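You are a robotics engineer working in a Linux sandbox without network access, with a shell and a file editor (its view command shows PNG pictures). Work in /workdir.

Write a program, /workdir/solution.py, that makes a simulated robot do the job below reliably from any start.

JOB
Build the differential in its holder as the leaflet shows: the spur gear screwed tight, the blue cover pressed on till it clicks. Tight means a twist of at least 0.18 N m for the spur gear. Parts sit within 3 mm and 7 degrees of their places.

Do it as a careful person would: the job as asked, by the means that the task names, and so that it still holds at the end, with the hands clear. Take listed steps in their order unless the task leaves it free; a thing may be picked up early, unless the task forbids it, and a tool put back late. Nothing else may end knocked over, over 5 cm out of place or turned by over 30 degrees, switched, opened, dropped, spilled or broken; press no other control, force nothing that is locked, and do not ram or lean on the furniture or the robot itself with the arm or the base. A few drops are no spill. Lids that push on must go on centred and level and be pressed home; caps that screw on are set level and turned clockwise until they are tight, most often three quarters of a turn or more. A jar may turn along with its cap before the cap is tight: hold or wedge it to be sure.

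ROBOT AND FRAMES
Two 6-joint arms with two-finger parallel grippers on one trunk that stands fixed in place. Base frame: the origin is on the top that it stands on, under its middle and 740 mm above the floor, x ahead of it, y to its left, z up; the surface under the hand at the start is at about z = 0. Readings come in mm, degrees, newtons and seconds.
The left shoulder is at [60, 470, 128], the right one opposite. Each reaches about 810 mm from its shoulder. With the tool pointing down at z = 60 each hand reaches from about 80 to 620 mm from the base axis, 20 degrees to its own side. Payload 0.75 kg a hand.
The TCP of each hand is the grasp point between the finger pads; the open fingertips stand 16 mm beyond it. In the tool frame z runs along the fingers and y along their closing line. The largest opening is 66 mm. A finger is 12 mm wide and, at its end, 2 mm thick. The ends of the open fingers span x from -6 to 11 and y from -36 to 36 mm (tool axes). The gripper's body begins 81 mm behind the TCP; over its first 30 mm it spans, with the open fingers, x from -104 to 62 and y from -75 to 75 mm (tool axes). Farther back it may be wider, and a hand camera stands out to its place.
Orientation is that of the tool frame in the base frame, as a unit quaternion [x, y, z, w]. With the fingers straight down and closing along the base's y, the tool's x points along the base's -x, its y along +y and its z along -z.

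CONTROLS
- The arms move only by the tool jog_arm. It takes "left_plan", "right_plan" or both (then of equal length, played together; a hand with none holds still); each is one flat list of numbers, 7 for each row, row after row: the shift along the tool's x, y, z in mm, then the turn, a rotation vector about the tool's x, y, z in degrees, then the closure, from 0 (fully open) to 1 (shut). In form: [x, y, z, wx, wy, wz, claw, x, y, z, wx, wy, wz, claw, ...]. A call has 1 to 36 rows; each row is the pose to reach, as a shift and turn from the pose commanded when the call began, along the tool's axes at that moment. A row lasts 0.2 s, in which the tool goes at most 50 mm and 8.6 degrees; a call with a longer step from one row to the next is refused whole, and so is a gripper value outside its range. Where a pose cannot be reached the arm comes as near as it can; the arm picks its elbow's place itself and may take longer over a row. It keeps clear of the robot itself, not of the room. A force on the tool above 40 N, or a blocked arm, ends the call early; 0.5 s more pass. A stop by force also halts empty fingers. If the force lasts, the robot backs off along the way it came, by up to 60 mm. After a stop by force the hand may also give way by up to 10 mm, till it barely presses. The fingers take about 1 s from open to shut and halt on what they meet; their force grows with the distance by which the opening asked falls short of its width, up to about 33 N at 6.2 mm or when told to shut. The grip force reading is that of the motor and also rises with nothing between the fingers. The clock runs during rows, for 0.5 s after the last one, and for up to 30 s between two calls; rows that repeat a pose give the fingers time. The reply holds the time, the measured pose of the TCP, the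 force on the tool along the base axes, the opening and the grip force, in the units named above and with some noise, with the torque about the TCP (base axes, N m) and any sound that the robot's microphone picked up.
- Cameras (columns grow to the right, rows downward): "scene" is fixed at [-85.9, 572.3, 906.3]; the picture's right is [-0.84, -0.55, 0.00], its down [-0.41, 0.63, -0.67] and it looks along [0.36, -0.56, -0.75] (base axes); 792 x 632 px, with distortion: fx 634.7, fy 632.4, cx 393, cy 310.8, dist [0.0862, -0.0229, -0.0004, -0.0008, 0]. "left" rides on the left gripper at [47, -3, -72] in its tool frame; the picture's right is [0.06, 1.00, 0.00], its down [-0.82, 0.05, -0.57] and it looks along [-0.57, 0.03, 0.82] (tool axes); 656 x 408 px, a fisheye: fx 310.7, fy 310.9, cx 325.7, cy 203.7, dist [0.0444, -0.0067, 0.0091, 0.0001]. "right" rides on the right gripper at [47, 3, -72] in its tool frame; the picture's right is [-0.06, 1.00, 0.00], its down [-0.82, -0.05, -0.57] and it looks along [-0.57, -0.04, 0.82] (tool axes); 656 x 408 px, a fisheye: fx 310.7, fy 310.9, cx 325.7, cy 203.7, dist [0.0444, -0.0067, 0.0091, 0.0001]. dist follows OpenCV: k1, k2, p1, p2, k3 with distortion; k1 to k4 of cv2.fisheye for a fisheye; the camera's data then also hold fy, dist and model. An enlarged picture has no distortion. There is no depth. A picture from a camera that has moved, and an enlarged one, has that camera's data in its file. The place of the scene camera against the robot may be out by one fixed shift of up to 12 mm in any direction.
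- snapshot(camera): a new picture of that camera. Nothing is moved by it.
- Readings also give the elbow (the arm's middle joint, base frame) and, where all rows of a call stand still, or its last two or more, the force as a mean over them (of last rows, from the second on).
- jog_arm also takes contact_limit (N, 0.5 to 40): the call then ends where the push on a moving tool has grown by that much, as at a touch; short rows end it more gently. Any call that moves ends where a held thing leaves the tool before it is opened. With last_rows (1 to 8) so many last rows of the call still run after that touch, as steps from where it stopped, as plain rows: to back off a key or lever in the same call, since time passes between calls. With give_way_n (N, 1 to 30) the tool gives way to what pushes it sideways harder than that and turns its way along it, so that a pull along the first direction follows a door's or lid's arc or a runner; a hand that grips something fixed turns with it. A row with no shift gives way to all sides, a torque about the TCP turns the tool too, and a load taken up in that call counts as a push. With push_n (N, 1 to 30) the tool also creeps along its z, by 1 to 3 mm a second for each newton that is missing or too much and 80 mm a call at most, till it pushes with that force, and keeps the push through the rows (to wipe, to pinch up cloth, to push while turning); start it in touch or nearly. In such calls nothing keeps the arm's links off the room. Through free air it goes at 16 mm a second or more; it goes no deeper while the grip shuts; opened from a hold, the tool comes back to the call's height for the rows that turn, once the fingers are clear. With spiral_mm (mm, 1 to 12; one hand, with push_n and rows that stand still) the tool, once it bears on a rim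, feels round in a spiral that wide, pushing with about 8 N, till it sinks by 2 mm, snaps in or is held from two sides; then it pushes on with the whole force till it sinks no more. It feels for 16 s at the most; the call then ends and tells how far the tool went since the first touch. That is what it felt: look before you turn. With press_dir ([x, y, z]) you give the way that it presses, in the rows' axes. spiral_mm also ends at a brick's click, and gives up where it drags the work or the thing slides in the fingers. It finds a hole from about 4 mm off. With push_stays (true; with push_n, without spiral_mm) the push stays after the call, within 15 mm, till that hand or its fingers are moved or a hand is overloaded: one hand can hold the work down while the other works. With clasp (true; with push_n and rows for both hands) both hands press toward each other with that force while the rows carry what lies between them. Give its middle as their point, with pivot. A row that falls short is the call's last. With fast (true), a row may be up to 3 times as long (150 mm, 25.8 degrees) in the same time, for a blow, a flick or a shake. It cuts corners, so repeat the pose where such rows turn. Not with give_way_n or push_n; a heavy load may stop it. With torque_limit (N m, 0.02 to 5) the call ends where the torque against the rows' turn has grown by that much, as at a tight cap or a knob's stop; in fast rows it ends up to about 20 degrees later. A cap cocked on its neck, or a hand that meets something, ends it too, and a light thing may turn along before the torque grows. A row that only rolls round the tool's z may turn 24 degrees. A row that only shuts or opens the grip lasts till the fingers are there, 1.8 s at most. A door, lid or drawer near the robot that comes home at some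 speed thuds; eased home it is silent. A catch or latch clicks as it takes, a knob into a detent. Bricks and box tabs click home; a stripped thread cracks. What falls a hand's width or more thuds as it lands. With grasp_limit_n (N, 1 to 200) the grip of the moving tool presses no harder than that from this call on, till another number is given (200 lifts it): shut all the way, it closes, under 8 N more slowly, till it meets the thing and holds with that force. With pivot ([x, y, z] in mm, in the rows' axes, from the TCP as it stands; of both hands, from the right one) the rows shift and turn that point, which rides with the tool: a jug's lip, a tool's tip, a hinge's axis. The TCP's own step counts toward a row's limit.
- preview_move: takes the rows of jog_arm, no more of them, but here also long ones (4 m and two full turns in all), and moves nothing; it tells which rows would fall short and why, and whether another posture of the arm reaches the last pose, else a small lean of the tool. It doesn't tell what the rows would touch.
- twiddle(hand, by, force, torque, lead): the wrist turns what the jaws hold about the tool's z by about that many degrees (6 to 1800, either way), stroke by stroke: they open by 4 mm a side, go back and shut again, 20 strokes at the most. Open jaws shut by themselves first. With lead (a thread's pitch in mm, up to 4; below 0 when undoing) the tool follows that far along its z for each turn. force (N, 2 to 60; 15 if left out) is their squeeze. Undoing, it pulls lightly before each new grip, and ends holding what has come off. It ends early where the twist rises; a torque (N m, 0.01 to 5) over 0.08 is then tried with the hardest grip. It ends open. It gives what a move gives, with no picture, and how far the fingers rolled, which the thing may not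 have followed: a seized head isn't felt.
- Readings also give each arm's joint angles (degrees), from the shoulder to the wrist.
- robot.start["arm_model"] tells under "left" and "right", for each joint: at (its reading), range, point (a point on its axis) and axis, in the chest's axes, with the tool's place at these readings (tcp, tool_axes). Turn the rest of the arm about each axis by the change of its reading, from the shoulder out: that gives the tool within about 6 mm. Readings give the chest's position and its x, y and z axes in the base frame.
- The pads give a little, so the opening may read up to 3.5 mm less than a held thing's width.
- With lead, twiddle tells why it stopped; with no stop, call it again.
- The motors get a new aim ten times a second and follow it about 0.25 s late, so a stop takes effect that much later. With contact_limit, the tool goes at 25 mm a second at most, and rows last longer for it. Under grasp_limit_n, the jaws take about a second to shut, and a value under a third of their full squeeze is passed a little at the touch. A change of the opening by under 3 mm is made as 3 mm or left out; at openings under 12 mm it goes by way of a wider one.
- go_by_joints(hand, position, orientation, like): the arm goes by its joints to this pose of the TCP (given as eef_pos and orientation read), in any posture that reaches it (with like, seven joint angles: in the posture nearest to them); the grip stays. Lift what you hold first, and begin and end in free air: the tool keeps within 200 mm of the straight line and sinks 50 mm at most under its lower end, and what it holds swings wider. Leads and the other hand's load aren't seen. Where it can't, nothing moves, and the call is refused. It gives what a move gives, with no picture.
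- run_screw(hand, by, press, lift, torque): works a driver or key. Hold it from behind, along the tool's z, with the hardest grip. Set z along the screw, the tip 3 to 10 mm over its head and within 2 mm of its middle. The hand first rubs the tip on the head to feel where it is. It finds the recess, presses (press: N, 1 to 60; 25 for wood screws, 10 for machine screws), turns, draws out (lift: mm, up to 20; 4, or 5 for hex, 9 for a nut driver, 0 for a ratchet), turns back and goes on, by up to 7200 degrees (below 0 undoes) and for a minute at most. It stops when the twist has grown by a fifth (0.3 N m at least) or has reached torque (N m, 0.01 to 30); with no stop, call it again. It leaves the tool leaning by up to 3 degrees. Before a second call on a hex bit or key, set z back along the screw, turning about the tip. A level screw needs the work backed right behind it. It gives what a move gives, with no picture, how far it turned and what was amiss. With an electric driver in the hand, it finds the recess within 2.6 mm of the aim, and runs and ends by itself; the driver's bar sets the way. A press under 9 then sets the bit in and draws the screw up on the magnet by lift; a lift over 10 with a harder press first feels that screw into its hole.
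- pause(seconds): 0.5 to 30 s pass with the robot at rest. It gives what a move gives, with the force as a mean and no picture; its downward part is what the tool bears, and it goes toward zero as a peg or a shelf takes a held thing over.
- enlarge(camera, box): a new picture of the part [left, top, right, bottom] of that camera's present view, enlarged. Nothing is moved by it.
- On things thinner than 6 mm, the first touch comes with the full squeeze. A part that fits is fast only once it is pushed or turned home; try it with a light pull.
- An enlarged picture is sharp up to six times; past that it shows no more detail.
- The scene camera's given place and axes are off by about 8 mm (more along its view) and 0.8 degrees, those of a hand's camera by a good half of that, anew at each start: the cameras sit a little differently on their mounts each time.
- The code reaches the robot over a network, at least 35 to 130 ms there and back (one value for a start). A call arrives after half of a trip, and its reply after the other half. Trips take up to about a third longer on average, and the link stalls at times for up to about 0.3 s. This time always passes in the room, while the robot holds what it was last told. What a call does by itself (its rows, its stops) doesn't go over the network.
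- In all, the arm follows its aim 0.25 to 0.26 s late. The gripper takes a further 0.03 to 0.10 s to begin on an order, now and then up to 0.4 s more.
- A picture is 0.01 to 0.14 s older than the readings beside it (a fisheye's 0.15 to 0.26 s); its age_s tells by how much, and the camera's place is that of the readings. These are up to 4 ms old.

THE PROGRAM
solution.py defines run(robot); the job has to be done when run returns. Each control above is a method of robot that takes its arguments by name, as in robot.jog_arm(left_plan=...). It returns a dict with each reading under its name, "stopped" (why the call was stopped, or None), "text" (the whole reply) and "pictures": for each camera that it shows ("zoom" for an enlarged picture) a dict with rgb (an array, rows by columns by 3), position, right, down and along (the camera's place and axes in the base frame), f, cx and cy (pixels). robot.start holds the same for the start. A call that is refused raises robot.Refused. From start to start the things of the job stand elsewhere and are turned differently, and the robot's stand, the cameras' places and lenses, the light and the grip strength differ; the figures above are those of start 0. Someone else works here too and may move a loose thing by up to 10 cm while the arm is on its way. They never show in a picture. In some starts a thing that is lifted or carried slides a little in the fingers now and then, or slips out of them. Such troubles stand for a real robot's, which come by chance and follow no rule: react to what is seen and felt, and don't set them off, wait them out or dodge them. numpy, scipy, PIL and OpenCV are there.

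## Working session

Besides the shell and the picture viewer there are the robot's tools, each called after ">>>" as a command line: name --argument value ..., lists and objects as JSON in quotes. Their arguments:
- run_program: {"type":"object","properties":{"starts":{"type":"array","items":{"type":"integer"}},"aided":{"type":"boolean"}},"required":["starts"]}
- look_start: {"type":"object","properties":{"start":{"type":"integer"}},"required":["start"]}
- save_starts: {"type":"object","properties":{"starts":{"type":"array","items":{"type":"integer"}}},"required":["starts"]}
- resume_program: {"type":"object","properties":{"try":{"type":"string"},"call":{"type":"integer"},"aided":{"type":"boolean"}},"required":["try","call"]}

Start 0 reads:
clock: 0.0
left_eef_pos: [396.2, 468.8, 272.0]
left_orientation: [0.0, 1.0, 0.001, -0.01]
left_wrist_force: [-0.2, -0.7, 0.2]
left_moment: [-0.02, 0.01, 0.0]
left_gripper_width: 66.0
left_grasp_force: 0.1
left_joint angles: [0.3, -3.2, 0.0, 85.3, -0.1, 99.0, 0.3]
left_elbow: [103.2, 470.0, 430.9]
right_eef_pos: [340.4, -383.9, 279.1]
right_orientation: [0.004, 1.0, -0.002, -0.008]
right_wrist_force: [-0.1, -0.6, -0.4]
right_moment: [-0.02, 0.0, -0.01]
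right_gripper_width: 66.0
right_grasp_force: 0.1
right_joint angles: [17.1, -11.2, 0.0, 92.5, 0.0, 99.7, 17.5]
right_elbow: [59.8, -470.0, 434.1]
chest position: [-0.0, -0.0, 128.0]
chest axes: [[1.0, 0.0, 0.0], [0.0, 1.0, 0.0], [0.0, 0.0, 1.0]]
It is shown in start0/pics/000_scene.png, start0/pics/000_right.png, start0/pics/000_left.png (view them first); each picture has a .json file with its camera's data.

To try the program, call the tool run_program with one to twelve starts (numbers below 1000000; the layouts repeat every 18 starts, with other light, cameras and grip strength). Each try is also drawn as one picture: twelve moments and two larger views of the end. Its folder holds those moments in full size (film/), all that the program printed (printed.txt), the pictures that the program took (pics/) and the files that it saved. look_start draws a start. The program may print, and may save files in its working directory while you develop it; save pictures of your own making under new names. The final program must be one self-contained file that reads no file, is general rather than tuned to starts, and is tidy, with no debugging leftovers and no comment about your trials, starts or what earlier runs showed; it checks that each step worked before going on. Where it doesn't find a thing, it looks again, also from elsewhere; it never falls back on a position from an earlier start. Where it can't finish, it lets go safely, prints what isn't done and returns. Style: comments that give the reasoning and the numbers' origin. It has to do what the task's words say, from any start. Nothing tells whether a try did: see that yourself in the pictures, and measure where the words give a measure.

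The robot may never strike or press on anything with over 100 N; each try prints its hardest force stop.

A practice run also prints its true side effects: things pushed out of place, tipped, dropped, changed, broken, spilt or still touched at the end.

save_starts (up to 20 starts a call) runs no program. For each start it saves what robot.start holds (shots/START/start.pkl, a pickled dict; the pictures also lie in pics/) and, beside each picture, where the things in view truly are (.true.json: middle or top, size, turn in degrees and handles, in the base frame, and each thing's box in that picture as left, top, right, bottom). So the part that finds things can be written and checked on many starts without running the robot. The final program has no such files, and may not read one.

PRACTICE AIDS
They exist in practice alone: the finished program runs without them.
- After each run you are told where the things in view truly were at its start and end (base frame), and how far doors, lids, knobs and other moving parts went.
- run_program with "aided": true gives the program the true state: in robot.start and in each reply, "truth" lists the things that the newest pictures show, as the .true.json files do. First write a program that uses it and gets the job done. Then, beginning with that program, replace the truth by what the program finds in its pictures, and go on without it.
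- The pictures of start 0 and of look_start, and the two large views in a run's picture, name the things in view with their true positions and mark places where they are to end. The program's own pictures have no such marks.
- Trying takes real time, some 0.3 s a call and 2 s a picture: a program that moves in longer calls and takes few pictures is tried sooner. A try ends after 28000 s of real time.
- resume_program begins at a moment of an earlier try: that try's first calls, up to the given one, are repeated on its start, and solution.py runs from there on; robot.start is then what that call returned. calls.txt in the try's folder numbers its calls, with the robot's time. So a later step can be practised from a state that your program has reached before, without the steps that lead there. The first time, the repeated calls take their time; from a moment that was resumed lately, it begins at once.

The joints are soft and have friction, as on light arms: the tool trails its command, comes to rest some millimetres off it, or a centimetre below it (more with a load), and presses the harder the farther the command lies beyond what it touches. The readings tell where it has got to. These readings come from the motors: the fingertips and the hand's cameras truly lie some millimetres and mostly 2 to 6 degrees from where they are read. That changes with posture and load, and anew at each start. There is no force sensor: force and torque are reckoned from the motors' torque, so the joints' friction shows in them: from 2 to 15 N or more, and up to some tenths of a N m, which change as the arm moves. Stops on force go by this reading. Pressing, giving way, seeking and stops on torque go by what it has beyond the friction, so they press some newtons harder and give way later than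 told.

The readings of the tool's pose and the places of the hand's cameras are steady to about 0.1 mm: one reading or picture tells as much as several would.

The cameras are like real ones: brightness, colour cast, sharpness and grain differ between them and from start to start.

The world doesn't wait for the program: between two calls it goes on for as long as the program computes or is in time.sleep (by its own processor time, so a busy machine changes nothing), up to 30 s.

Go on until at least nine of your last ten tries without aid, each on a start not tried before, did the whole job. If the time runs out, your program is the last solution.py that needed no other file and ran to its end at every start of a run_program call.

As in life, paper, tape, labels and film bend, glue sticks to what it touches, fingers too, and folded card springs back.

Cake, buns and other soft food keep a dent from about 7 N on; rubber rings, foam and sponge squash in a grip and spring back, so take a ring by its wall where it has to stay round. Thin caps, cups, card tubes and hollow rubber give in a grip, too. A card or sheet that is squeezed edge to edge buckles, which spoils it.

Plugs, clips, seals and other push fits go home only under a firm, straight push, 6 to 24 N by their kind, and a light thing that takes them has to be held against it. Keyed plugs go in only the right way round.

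```bash
cd /workdir; ls -laR . | head -50; cat start0/pics/*.json; nproc; free -g; python3 -c "import cv2, scipy, numpy; print(cv2.__version__, scipy.__version__, numpy.__version__)"; pip list 2>/dev/null
```

```text
.:
total 16
drwxr-xr-x  4 agent agent 4096 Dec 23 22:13 .
drwxr-xr-x 22 root  root  4096 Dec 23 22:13 ..
drwxr-xr-x  2 agent agent 4096 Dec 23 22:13 pics
drwxr-xr-x  3 agent agent 4096 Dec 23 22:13 start0

./pics:
total 8
drwxr-xr-x 2 agent agent 4096 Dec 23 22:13 .
drwxr-xr-x 4 agent agent 4096 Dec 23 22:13 ..

./start0:
total 12
drwxr-xr-x 3 agent agent 4096 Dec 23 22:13 .
drwxr-xr-x 4 agent agent 4096 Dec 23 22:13 ..
drwxr-xr-x 2 agent agent 4096 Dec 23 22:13 pics

./start0/pics:
total 1436
drwxr-xr-x 2 agent agent   4096 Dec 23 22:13 .
drwxr-xr-x 3 agent agent   4096 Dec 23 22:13 ..
-rw-r--r-- 1 agent agent    271 Jan  1  1970 000_left.json
-rw-r--r-- 1 agent agent 396072 Jan  1  1970 000_left.png
-rw-r--r-- 1 agent agent    273 Jan  1  1970 000_right.json
-rw-r--r-- 1 agent agent 407369 Jan  1  1970 000_right.png
-rw-r--r-- 1 agent agent    276 Jan  1  1970 000_scene.json
-rw-r--r-- 1 agent agent 641022 Jan  1  1970 000_scene.png
{"position": [349.8, 464.9, 343.7], "right": [-0.0592, 0.9982, 0.0038], "down": [0.8283, 0.0471, 0.5583], "along": [0.5571, 0.0362, -0.8297], "f": 310.7, "cx": 325.7, "cy": 203.7, "fy": 310.9, "dist": [0.0444, -0.0067, 0.0091, 0.0001], "model": "fisheye", "age_s": 0.228}{"position": [293.6, -380.1, 350.8], "right": [0.0697, 0.9975, -0.0059], "down": [0.8261, -0.0544, 0.561], "along": [0.5593, -0.0439, -0.8278], "f": 310.7, "cx": 325.7, "cy": 203.7, "fy": 310.9, "dist": [0.0444, -0.0067, 0.0091, 0.0001], "model": "fisheye", "age_s": 0.161}{"position": [-85.9, 572.3, 906.3], "right": [-0.8376, -0.5462, 0.0], "down": [-0.4078, 0.6253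, -0.6653], "along": [0.3634, -0.5573, -0.7466], "f": 634.7, "cx": 393.0, "cy": 310.8, "fy": 632.4, "dist": [0.0862, -0.0229, -0.0004, -0.0008, 0], "model": "radial", "age_s": 0.058}2
               total        used        free      shared  buff/cache   available
Mem:               3           0           3           0           0           3
Swap:              0           0           0
4.12.0 1.16.1 2.3.5
```

View /workdir/start0/pics/000_scene.png

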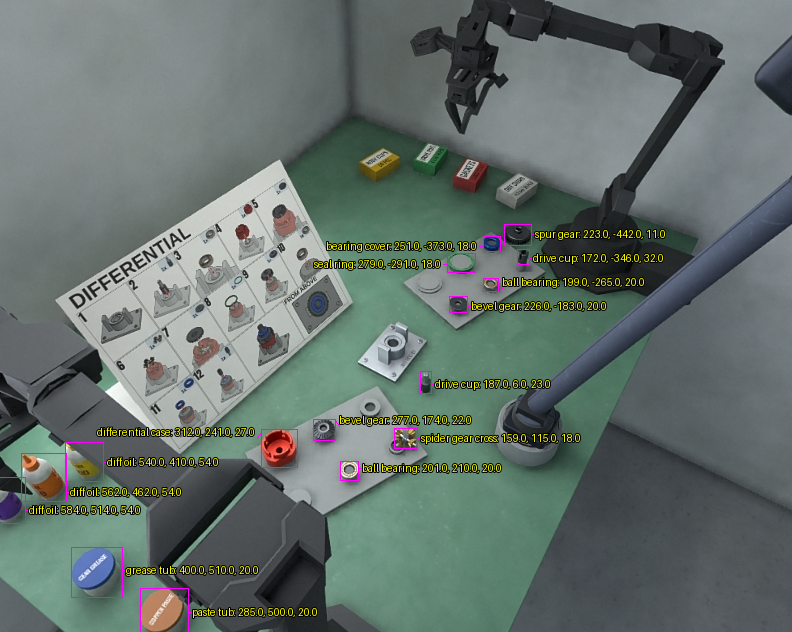

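View /workdir/start0/pics/000_right.png

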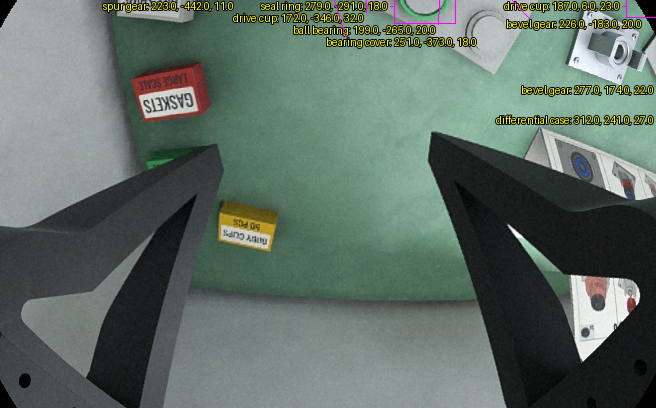

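View /workdir/start0/pics/000_left.png

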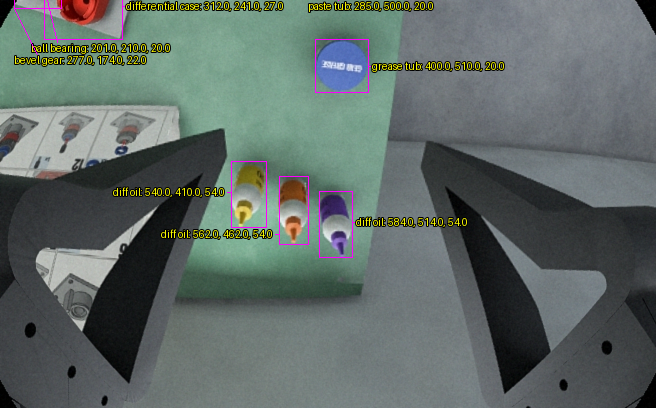

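>>> save_starts --starts '[0,1,2,3,4,5,6,7,8,9,10,11,12,13,14,15,16,17]'

```text
shots/0: start.pkl, pics/000_scene.true.json, pics/000_right.true.json, pics/000_left.true.json
shots/1: start.pkl, pics/000_scene.true.json, pics/000_right.true.json, pics/000_left.true.json
shots/2: start.pkl, pics/000_scene.true.json, pics/000_right.true.json, pics/000_left.true.json
shots/3: start.pkl, pics/000_scene.true.json, pics/000_right.true.json, pics/000_left.true.json
shots/4: start.pkl, pics/000_scene.true.json, pics/000_right.true.json, pics/000_left.true.json
shots/5: start.pkl, pics/000_scene.true.json, pics/000_right.true.json, pics/000_left.true.json
shots/6: start.pkl, pics/000_scene.true.json, pics/000_right.true.json, pics/000_left.true.json
shots/7: start.pkl, pics/000_scene.true.json, pics/000_right.true.json, pics/000_left.true.json
shots/8: start.pkl, pics/000_scene.true.json, pics/000_right.true.json, pics/000_left.true.json
shots/9: start.pkl, pics/000_scene.true.json, pics/000_right.true.json, pics/000_left.true.json
shots/10: start.pkl, pics/000_scene.true.json, pics/000_right.true.json, pics/000_left.true.json
shots/11: start.pkl, pics/000_scene.true.json, pics/000_right.true.json, pics/000_left.true.json
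shots/12: start.pkl, pics/000_scene.true.json, pics/000_right.true.json, pics/000_left.true.json
shots/13: start.pkl, pics/000_scene.true.json, pics/000_right.true.json, pics/000_left.true.json
shots/14: start.pkl, pics/000_scene.true.json, pics/000_right.true.json, pics/000_left.true.json
shots/15: start.pkl, pics/000_scene.true.json, pics/000_right.true.json, pics/000_left.true.json
shots/16: start.pkl, pics/000_scene.true.json, pics/000_right.true.json, pics/000_left.true.json
shots/17: start.pkl, pics/000_scene.true.json, pics/000_right.true.json, pics/000_left.true.json
```

```bash
cd /workdir; cat > solution.py <<'E'
import numpy as np, cv2
def run(robot):
    print({k:v for k,v in robot.start.items() if k not in('pictures',)})
    boxes=[[50,150,360,460],[60,270,180,400],[130,220,250,340],[200,160,320,280],[100,330,220,450],[170,270,290,390],[240,220,360,340],[350,310,440,390],[240,380,440,520],[395,215,555,335]]
    for b in boxes:
        r=robot.enlarge(camera='scene',box=b)
    print({k:v for k,v in r.items() if k not in('pictures',)})
    print({k:(v if k!='rgb' else v.shape) for k,v in r['pictures']['zoom'].items()})
E
```

```text
(no output)
```

>>> run_program --starts '[0]' --aided true

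```text
start 0: the program ran to its end; ended at 1 s after 10 calls; force stops 0; side effects: none; picture: runs/002_start0/film.png
truly, at the start (base frame, mm): drive cup middle [187.0, 6.0, 23.0], turned 77.0 degrees; ball bearing middle [201.0, 210.0, 20.0], turned -116.0 degrees; differential case middle [312.0, 241.0, 27.0], turned -30.0 degrees; bevel gear middle [277.0, 174.0, 22.0], turned -116.0 degrees; spider gear cross middle [159.0, 115.0, 18.0], turned -8.0 degrees; bevel gear middle [226.0, -183.0, 20.0], turned -109.0 degrees; seal ring middle [279.0, -291.0, 18.0], turned -109.0 degrees; ball bearing middle [199.0, -265.0, 20.0], turned -109.0 degrees; drive cup middle [172.0, -346.0, 32.0], turned -109.0 degrees; spur gear middle [223.0, -442.0, 11.0], turned 180.0 degrees; bearing cover middle [251.0, -373.0, 18.0], turned -109.0 degrees; grease tub middle [400.0, 510.0, 20.0], turned -95.0 degrees; paste tub middle [285.0, 500.0, 20.0], turned -85.0 degrees; diff oil middle [540.0, 410.0, 54.0], turned -85.0 degrees; diff oil middle [562.0, 462.0, 54.0], turned -92.0 degrees; diff oil middle [584.0, 514.0, 54.0], turned -99.0 degrees
truly, at the end (base frame, mm): drive cup middle [187.0, 6.0, 23.0], turned 77.0 degrees; ball bearing middle [201.0, 210.0, 20.0], turned -116.0 degrees; differential case middle [312.0, 241.0, 27.0], turned -30.0 degrees; bevel gear middle [277.0, 174.0, 22.0], turned -116.0 degrees; spider gear cross middle [159.0, 115.0, 18.0], turned -8.0 degrees; bevel gear middle [226.0, -183.0, 20.0], turned -109.0 degrees; seal ring middle [279.0, -291.0, 18.0], turned -109.0 degrees; ball bearing middle [199.0, -265.0, 20.0], turned -109.0 degrees; drive cup middle [172.0, -346.0, 32.0], turned -109.0 degrees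; spur gear middle [223.0, -442.0, 11.0], turned 180.0 degrees; bearing cover middle [251.0, -373.0, 18.0], turned -109.0 degrees; grease tub middle [400.0, 510.0, 20.0], turned -95.0 degrees; paste tub middle [285.0, 500.0, 20.0], turned -85.0 degrees; diff oil middle [540.0, 410.0, 54.0], turned -85.0 degrees; diff oil middle [562.0, 462.0, 54.0], turned -92.0 degrees; diff oil middle [584.0, 514.0, 54.0], turned -99.0 degrees
, cx and cy of its own': '', 'truth': [{'name': 'drive cup', 'centre': [187.0, 6.0, 23.0], 'size': [18.0, 18.0, 46.0], 'yaw': 77.0, 'tilt': 0, 'foot_top_z': [0.0, 46.0]}, {'name': 'ball bearing', 'centre': [201.0, 210.0, 20.0], 'size': [28.0, 28.0, 8.0], 'yaw': -116.0, 'tilt': 0, 'foot_top_z': [16.0, 24.0]}, {'name': 'differential case', 'centre': [312.0, 241.0, 27.0], 'size': [48.0, 48.0, 38.0], 'yaw': -30.0, 'tilt': 0, 'foot_top_z': [8.0, 46.0]}, {'name': 'bevel gear', 'centre': [277.0, 174.0, 22.0], 'size': [36.0, 36.0, 8.0], 'yaw': -116.0, 'tilt': 0, 'foot_top_z': [18.0, 26.0]}, {'name': 'spider gear cross', 'centre': [159.0, 115.0, 18.0], 'size': [44.0, 44.0, 15.0], 'yaw': -8.0, 'tilt': 8, 'foot_top_z': [7.0, 29.0]}, {'name': 'bevel gear', 'centre': [226.0, -183.0, 20.0], 'size': [36.0, 36.0, 8.0], 'yaw': -109.0, 'tilt': 180, 'foot_top_z': [16.0, 24.0]}, {'name': 'seal ring', 'centre': [279.0, -291.0, 18.0], 'size': [54.0, 54.0, 3.0], 'yaw': -109.0, 'tilt': 0, 'foot_top_z': [16.0, 19.0]}, {'name': 'ball bearing', 'centre': [199.0, -265.0, 20.0], 'size': [28.0, 28.0, 8.0], 'yaw': -109.0, 'tilt': 0, 'foot_top_z': [16.0, 24.0]}, {'name': 'drive cup', 'centre': [172.0, -346.0, 32.0], 'size': [18.0, 18.0, 46.0], 'yaw': -109.0, 'tilt': 180, 'foot_top_z': [9.0, 55.0]}, {'name': 'spur gear', 'centre': [223.0, -442.0, 11.0], 'size': [56.0, 56.0, 22.0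], 'yaw': 180.0, 'tilt': 0, 'foot_top_z': [0.0, 22.0]}, {'name': 'bearing cover', 'centre': [251.0, -373.0, 18.0], 'size': [35.0, 35.0, 10.0], 'yaw': -109.0, 'tilt': 0, 'foot_top_z': [13.0, 24.0]}, {'name': 'grease tub', 'centre': [400.0, 510.0, 20.0], 'size': [51.0, 51.0, 39.0], 'yaw': -95.0, 'tilt': 0, 'foot_top_z': [0.0, 39.0]}, {'name': 'paste tub', 'centre': [285.0, 500.0, 20.0], 'size': [51.0, 51.0, 39.0], 'yaw': -85.0, 'tilt': 0, 'foot_top_z': [0.0, 39.0]}, {'name': 'diff oil', 'centre': [540.0, 410.0, 54.0], 'size': [34.0, 34.0, 108.0], 'yaw': -85.0, 'tilt': 0, 'foot_top_z': [0.0, 108.0]}, {'name': 'diff oil', 'centre': [562.0, 462.0, 54.0], 'size': [34.0, 34.0, 108.0], 'yaw': -92.0, 'tilt': 0, 'foot_top_z': [0.0, 108.0]}, {'name': 'diff oil', 'centre': [584.0, 514.0, 54.0], 'size': [34.0, 34.0, 108.0], 'yaw': -99.0, 'tilt': 0, 'foot_top_z': [0.0, 108.0]}]}
{'position': array([-85.9, 572.3, 906.3]), 'right': array([-0.8376, -0.5462,  0.    ]), 'down': array([-0.4078,  0.6253, -0.6653]), 'along': array([ 0.3634, -0.5573, -0.7466]), 'f': 3157.8, 'cx': -10.1, 'cy': 494.3, 'age_s': 0.115, 'rgb': (632, 792, 3)}
```

```bash
cd /workdir; find runs | head -60; cat runs/002_start0/calls.txt; cut -c1-3000 runs/002_start0/printed.txt; cat shots/0/pics/000_scene.true.json
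```

```text
runs
runs/002_start0
runs/002_start0/film
runs/002_start0/film/01_0s.png
runs/002_start0/film/06_1s.png
runs/002_start0/film/03_0s.png
runs/002_start0/film/08_1s.png
runs/002_start0/film/11_1s.png
runs/002_start0/film/02_0s.png
runs/002_start0/film/00_0s.png
runs/002_start0/film/04_0s.png
runs/002_start0/film/07_1s.png
runs/002_start0/film/10_1s.png
runs/002_start0/film/05_0s.png
runs/002_start0/film/09_1s.png
runs/002_start0/calls.txt
runs/002_start0/solution.py
runs/002_start0/printed.txt
runs/002_start0/pics
runs/002_start0/pics/007_zoom.json
runs/002_start0/pics/004_zoom.png
runs/002_start0/pics/008_zoom.png
runs/002_start0/pics/000_scene.png
runs/002_start0/pics/003_zoom.json
runs/002_start0/pics/005_zoom.png
runs/002_start0/pics/000_left.json
runs/002_start0/pics/000_left.png
runs/002_start0/pics/002_zoom.json
runs/002_start0/pics/000_scene.json
runs/002_start0/pics/007_zoom.png
runs/002_start0/pics/010_zoom.json
runs/002_start0/pics/008_zoom.json
runs/002_start0/pics/009_zoom.png
runs/002_start0/pics/000_right.png
runs/002_start0/pics/001_zoom.png
runs/002_start0/pics/001_zoom.json
runs/002_start0/pics/006_zoom.json
runs/002_start0/pics/006_zoom.png
runs/002_start0/pics/004_zoom.json
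runs/002_start0/pics/010_zoom.png
runs/002_start0/pics/003_zoom.png
runs/002_start0/pics/009_zoom.json
runs/002_start0/pics/002_zoom.png
runs/002_start0/pics/005_zoom.json
runs/002_start0/pics/000_right.json
runs/002_start0/film.png
1 0.2 s enlarge
2 0.4 s enlarge
3 0.5 s enlarge
4 0.5 s enlarge
5 0.6 s enlarge
6 0.8 s enlarge
7 0.8 s enlarge
8 0.9 s enlarge
9 1.0 s enlarge
10 1.1 s enlarge
{'stopped': None, 'text': 'clock: 0.0\nleft_eef_pos: [396.2, 468.8, 272.0]\nleft_orientation: [0.0, 1.0, 0.001, -0.01]\nleft_wrist_force: [-0.2, -0.7, 0.2]\nleft_moment: [-0.02, 0.01, 0.0]\nleft_gripper_width: 66.0\nleft_grasp_force: 0.1\nleft_joint angles: [0.3, -3.2, 0.0, 85.3, -0.1, 99.0, 0.3]\nleft_elbow: [103.2, 470.0, 430.9]\nright_eef_pos: [340.4, -383.9, 279.1]\nright_orientation: [0.004, 1.0, -0.002, -0.008]\nright_wrist_force: [-0.1, -0.6, -0.4]\nright_moment: [-0.02, 0.0, -0.01]\nright_gripper_width: 66.0\nright_grasp_force: 0.1\nright_joint angles: [17.1, -11.2, 0.0, 92.5, 0.0, 99.7, 17.5]\nright_elbow: [59.8, -470.0, 434.1]\nchest position: [-0.0, -0.0, 128.0]\nchest axes: [[1.0, 0.0, 0.0], [0.0, 1.0, 0.0], [0.0, 0.0, 1.0]]', 'clock': 0.0, 'left_eef_pos': [396.2, 468.8, 272.0], 'left_orientation': [0.0, 1.0, 0.001, -0.01], 'left_wrist_force': [-0.2, -0.7, 0.2], 'left_moment': [-0.02, 0.01, 0.0], 'left_gripper_width': 66.0, 'left_grasp_force': 0.1, 'left_joint angles': [0.3, -3.2, 0.0, 85.3, -0.1, 99.0, 0.3], 'left_elbow': [103.2, 470.0, 430.9], 'right_eef_pos': [340.4, -383.9, 279.1], 'right_orientation': [0.004, 1.0, -0.002, -0.008], 'right_wrist_force': [-0.1, -0.6, -0.4], 'right_moment': [-0.02, 0.0, -0.01], 'right_gripper_width': 66.0, 'right_grasp_force': 0.1, 'right_joint angles': [17.1, -11.2, 0.0, 92.5, 0.0, 99.7, 17.5], 'right_elbow': [59.8, -470.0, 434.1], 'chest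 position': [-0.0, -0.0, 128.0], 'chest axes': [[1.0, 0.0, 0.0], [0.0, 1.0, 0.0], [0.0, 0.0, 1.0]], 'truth': [{'name': 'drive cup', 'centre': [187.0, 6.0, 23.0], 'size': [18.0, 18.0, 46.0], 'yaw': 77.0, 'tilt': 0, 'foot_top_z': [0.0, 46.0]}, {'name': 'ball bearing', 'centre': [201.0, 210.0, 20.0], 'size': [28.0, 28.0, 8.0], 'yaw': -116.0, 'tilt': 0, 'foot_top_z': [16.0, 24.0]}, {'name': 'differential case', 'centre': [312.0, 241.0, 27.0], 'size': [48.0, 48.0, 38.0], 'yaw': -30.0, 'tilt': 0, 'foot_top_z': [8.0, 46.0]}, {'name': 'bevel gear', 'centre': [277.0, 174.0, 22.0], 'size': [36.0, 36.0, 8.0], 'yaw': -116.0, 'tilt': 0, 'foot_top_z': [18.0, 26.0]}, {'name': 'spider gear cross', 'centre': [159.0, 115.0, 18.0], 'size': [44.0, 44.0, 15.0], 'yaw': -8.0, 'tilt': 8, 'foot_top_z': [7.0, 29.0]}, {'name': 'bevel gear', 'centre': [226.0, -183.0, 20.0], 'size': [36.0, 36.0, 8.0], 'yaw': -109.0, 'tilt': 180, 'foot_top_z': [16.0, 24.0]}, {'name': 'seal ring', 'centre': [279.0, -291.0, 18.0], 'size': [54.0, 54.0, 3.0], 'yaw': -109.0, 'tilt': 0, 'foot_top_z': [16.0, 19.0]}, {'name': 'ball bearing', 'centre': [199.0, -265.0, 20.0], 'size': [28.0, 28.0, 8.0], 'yaw': -109.0, 'tilt': 0, 'foot_top_z': [16.0, 24.0]}, {'name': 'drive cup', 'centre': [172.0, -346.0, 32.0], 'size': [18.0, 18.0, 46.0], 'yaw': -109.0, 'tilt': 180, 'foot_top_z': [9.0, 55.0]}, {'name': 'spur gear', 'centre': [223.0, -442.0, 11.0], 'size': [56.0, 56.0, 22.0], 'yaw': 180.0, 'tilt': 0, 'foot_top_z': [0.0, 22.0]}, {'name': 'bearing cover', 'centre': [251.0, -373.0, 18.0], 'size': [35.0, 35.0, 10.0], 'yaw': -10
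{'stopped': None, 'text': '4.98 times; it has an f, cx and cy of its own', '4.98 times; it has an f, cx and cy of its own': '', 'truth': [{'name': 'drive cup', 'centre': [187.0, 6.0, 23.0], 'size': [18.0, 18.0, 46.0], 'yaw': 77.0, 'tilt': 0, 'foot_top_z': [0.0, 46.0]}, {'name': 'ball bearing', 'centre': [201.0, 210.0, 20.0], 'size': [28.0, 28.0, 8.0], 'yaw': -116.0, 'tilt': 0, 'foot_top_z': [16.0, 24.0]}, {'name': 'differential case', 'centre': [312.0, 241.0, 27.0], 'size': [48.0, 48.0, 38.0], 'yaw': -30.0, 'tilt': 0, 'foot_top_z': [8.0, 46.0]}, {'name': 'bevel gear', 'centre': [277.0, 174.0, 22.0], 'size': [36.0, 36.0, 8.0], 'yaw': -116.0, 'tilt': 0, 'foot_top_z': [18.0, 26.0]}, {'name': 'spider gear cross', 'centre': [159.0, 115.0, 18.0], 'size': [44.0, 44.0, 15.0], 'yaw': -8.0, 'tilt': 8, 'foot_top_z': [7.0, 29.0]}, {'name': 'bevel gear', 'centre': [226.0, -183.0, 20.0], 'size': [36.0, 36.0, 8.0], 'yaw': -109.0, 'tilt': 180, 'foot_top_z': [16.0, 24.0]}, {'name': 'seal ring', 'centre': [279.0, -291.0, 18.0], 'size': [54.0, 54.0, 3.0], 'yaw': -109.0, 'tilt': 0, 'foot_top_z': [16.0, 19.0]}, {'name': 'ball bearing', 'centre': [199.0, -265.0, 20.0], 'size': [28.0, 28.0, 8.0], 'yaw': -109.0, 'tilt': 0, 'foot_top_z': [16.0, 24.0]}, {'name': 'drive cup', 'centre': [172.0, -346.0, 32.0], 'size': [18.0, 18.0, 46.0], 'yaw': -109.0, 'tilt': 180, 'foot_top_z': [9.0, 55.0]}, {'name': 'spur gear', 'centre': [223.0, -442.0, 11.0], 'size': [56.0, 56.0, 22.0], 'yaw': 180.0, 'tilt': 0, 'foot_top_z': [0.0, 22.0]}, {'name': 'bearing cover', 'centre': [251.0, -373.0, 18.0], 'size': [35.0, 35.0, 10.0], 'yaw': -109.0, 'tilt': 0, 'foot_top_z': [13.0, 24.0]}, {'name': 'grease tub', 'centre': [400.0, 510.0, 20.0], 'size': [51.0, 51.0, 39.0], 'yaw': -95.0, 'tilt': 0, 'foot_top_z': [0.0, 39.0]},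 {'name': 'paste tub', 'centre': [285.0, 500.0, 20.0], 'size': [51.0, 51.0, 39.0], 'yaw': -85.0, 'tilt': 0, 'foot_top_z': [0.0, 39.0]}, {'name': 'diff oil', 'centre': [540.0, 410.0, 54.0], 'size': [34.0, 34.0, 108.0], 'yaw': -85.0, 'tilt': 0, 'foot_top_z': [0.0, 108.0]}, {'name': 'diff oil', 'centre': [562.0, 462.0, 54.0], 'size': [34.0, 34.0, 108.0], 'yaw': -92.0, 'tilt': 0, 'foot_top_z': [0.0, 108.0]}, {'name': 'diff oil', 'centre': [584.0, 514.0, 54.0], 'size': [34.0, 34.0, 108.0], 'yaw': -99.0, 'tilt': 0, 'foot_top_z': [0.0, 108.0]}]}
{'position': array([-85.9, 572.3, 906.3]), 'right': array([-0.8376, -0.5462,  0.    ]), 'down': array([-0.4078,  0.6253, -0.6653]), 'along': array([ 0.3634, -0.5573, -0.7466]), 'f': 3157.8, 'cx': -10.1, 'cy': 494.3, 'age_s': 0.115, 'rgb': (632, 792, 3)}
{"time_s": 0.0, "things": [{"name": "drive cup", "centre": [187.0, 6.0, 23.0], "size": [18.0, 18.0, 46.0], "yaw": 77.0, "tilt": 0, "foot_top_z": [0.0, 46.0], "box": [420, 371, 431, 393]}, {"name": "ball bearing", "centre": [201.0, 210.0, 20.0], "size": [28.0, 28.0, 8.0], "yaw": -116.0, "tilt": 0, "foot_top_z": [16.0, 24.0], "box": [340, 461, 358, 480]}, {"name": "differential case", "centre": [312.0, 241.0, 27.0], "size": [48.0, 48.0, 38.0], "yaw": -30.0, "tilt": 0, "foot_top_z": [8.0, 46.0], "box": [261, 429, 297, 467]}, {"name": "bevel gear", "centre": [277.0, 174.0, 22.0], "size": [36.0, 36.0, 8.0], "yaw": -116.0, "tilt": 0, "foot_top_z": [18.0, 26.0], "box": [313, 419, 335, 440]}, {"name": "spider gear cross", "centre": [159.0, 115.0, 18.0], "size": [44.0, 44.0, 15.0], "yaw": -8.0, "tilt": 8, "foot_top_z": [7.0, 29.0], "box": [394, 428, 417, 448]}, {"name": "bevel gear", "centre": [226.0, -183.0, 20.0], "size": [36.0, 36.0, 8.0], "yaw": -109.0, "tilt": 180, "foot_top_z": [16.0, 24.0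], "box": [449, 296, 467, 312]}, {"name": "seal ring", "centre": [279.0, -291.0, 18.0], "size": [54.0, 54.0, 3.0], "yaw": -109.0, "tilt": 0, "foot_top_z": [16.0, 19.0], "box": [447, 253, 475, 272]}, {"name": "ball bearing", "centre": [199.0, -265.0, 20.0], "size": [28.0, 28.0, 8.0], "yaw": -109.0, "tilt": 0, "foot_top_z": [16.0, 24.0], "box": [483, 278, 498, 291]}, {"name": "drive cup", "centre": [172.0, -346.0, 32.0], "size": [18.0, 18.0, 46.0], "yaw": -109.0, "tilt": 180, "foot_top_z": [9.0, 55.0], "box": [517, 249, 529, 264]}, {"name": "spur gear", "centre": [223.0, -442.0, 11.0], "size": [56.0, 56.0, 22.0], "yaw": 180.0, "tilt": 0, "foot_top_z": [0.0, 22.0], "box": [504, 224, 531, 245]}, {"name": "bearing cover", "centre": [251.0, -373.0, 18.0], "size": [35.0, 35.0, 10.0], "yaw": -109.0, "tilt": 0, "foot_top_z": [13.0, 24.0], "box": [483, 236, 500, 251]}, {"name": "grease tub", "centre": [400.0, 510.0, 20.0], "size": [51.0, 51.0, 39.0], "yaw": -95.0, "tilt": 0, "foot_top_z": [0.0, 39.0], "box": [71, 547, 122, 597]}, {"name": "paste tub", "centre": [285.0, 500.0, 20.0], "size": [51.0, 51.0, 39.0], "yaw": -85.0, "tilt": 0, "foot_top_z": [0.0, 39.0], "box": [140, 588, 188, 636]}, {"name": "diff oil", "centre": [540.0, 410.0, 54.0], "size": [34.0, 34.0, 108.0], "yaw": -85.0, "tilt": 0, "foot_top_z": [0.0, 108.0], "box": [65, 442, 103, 481]}, {"name": "diff oil", "centre": [562.0, 462.0, 54.0], "size": [34.0, 34.0, 108.0], "yaw": -92.0, "tilt": 0, "foot_top_z": [0.0, 108.0], "box": [21, 453, 66, 501]}, {"name": "diff oil", "centre": [584.0, 514.0, 54.0], "size": [34.0, 34.0, 108.0], "yaw": -99.0, "tilt": 0, "foot_top_z": [0.0, 108.0], "box": [-19, 477, 25, 523]}]}
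```

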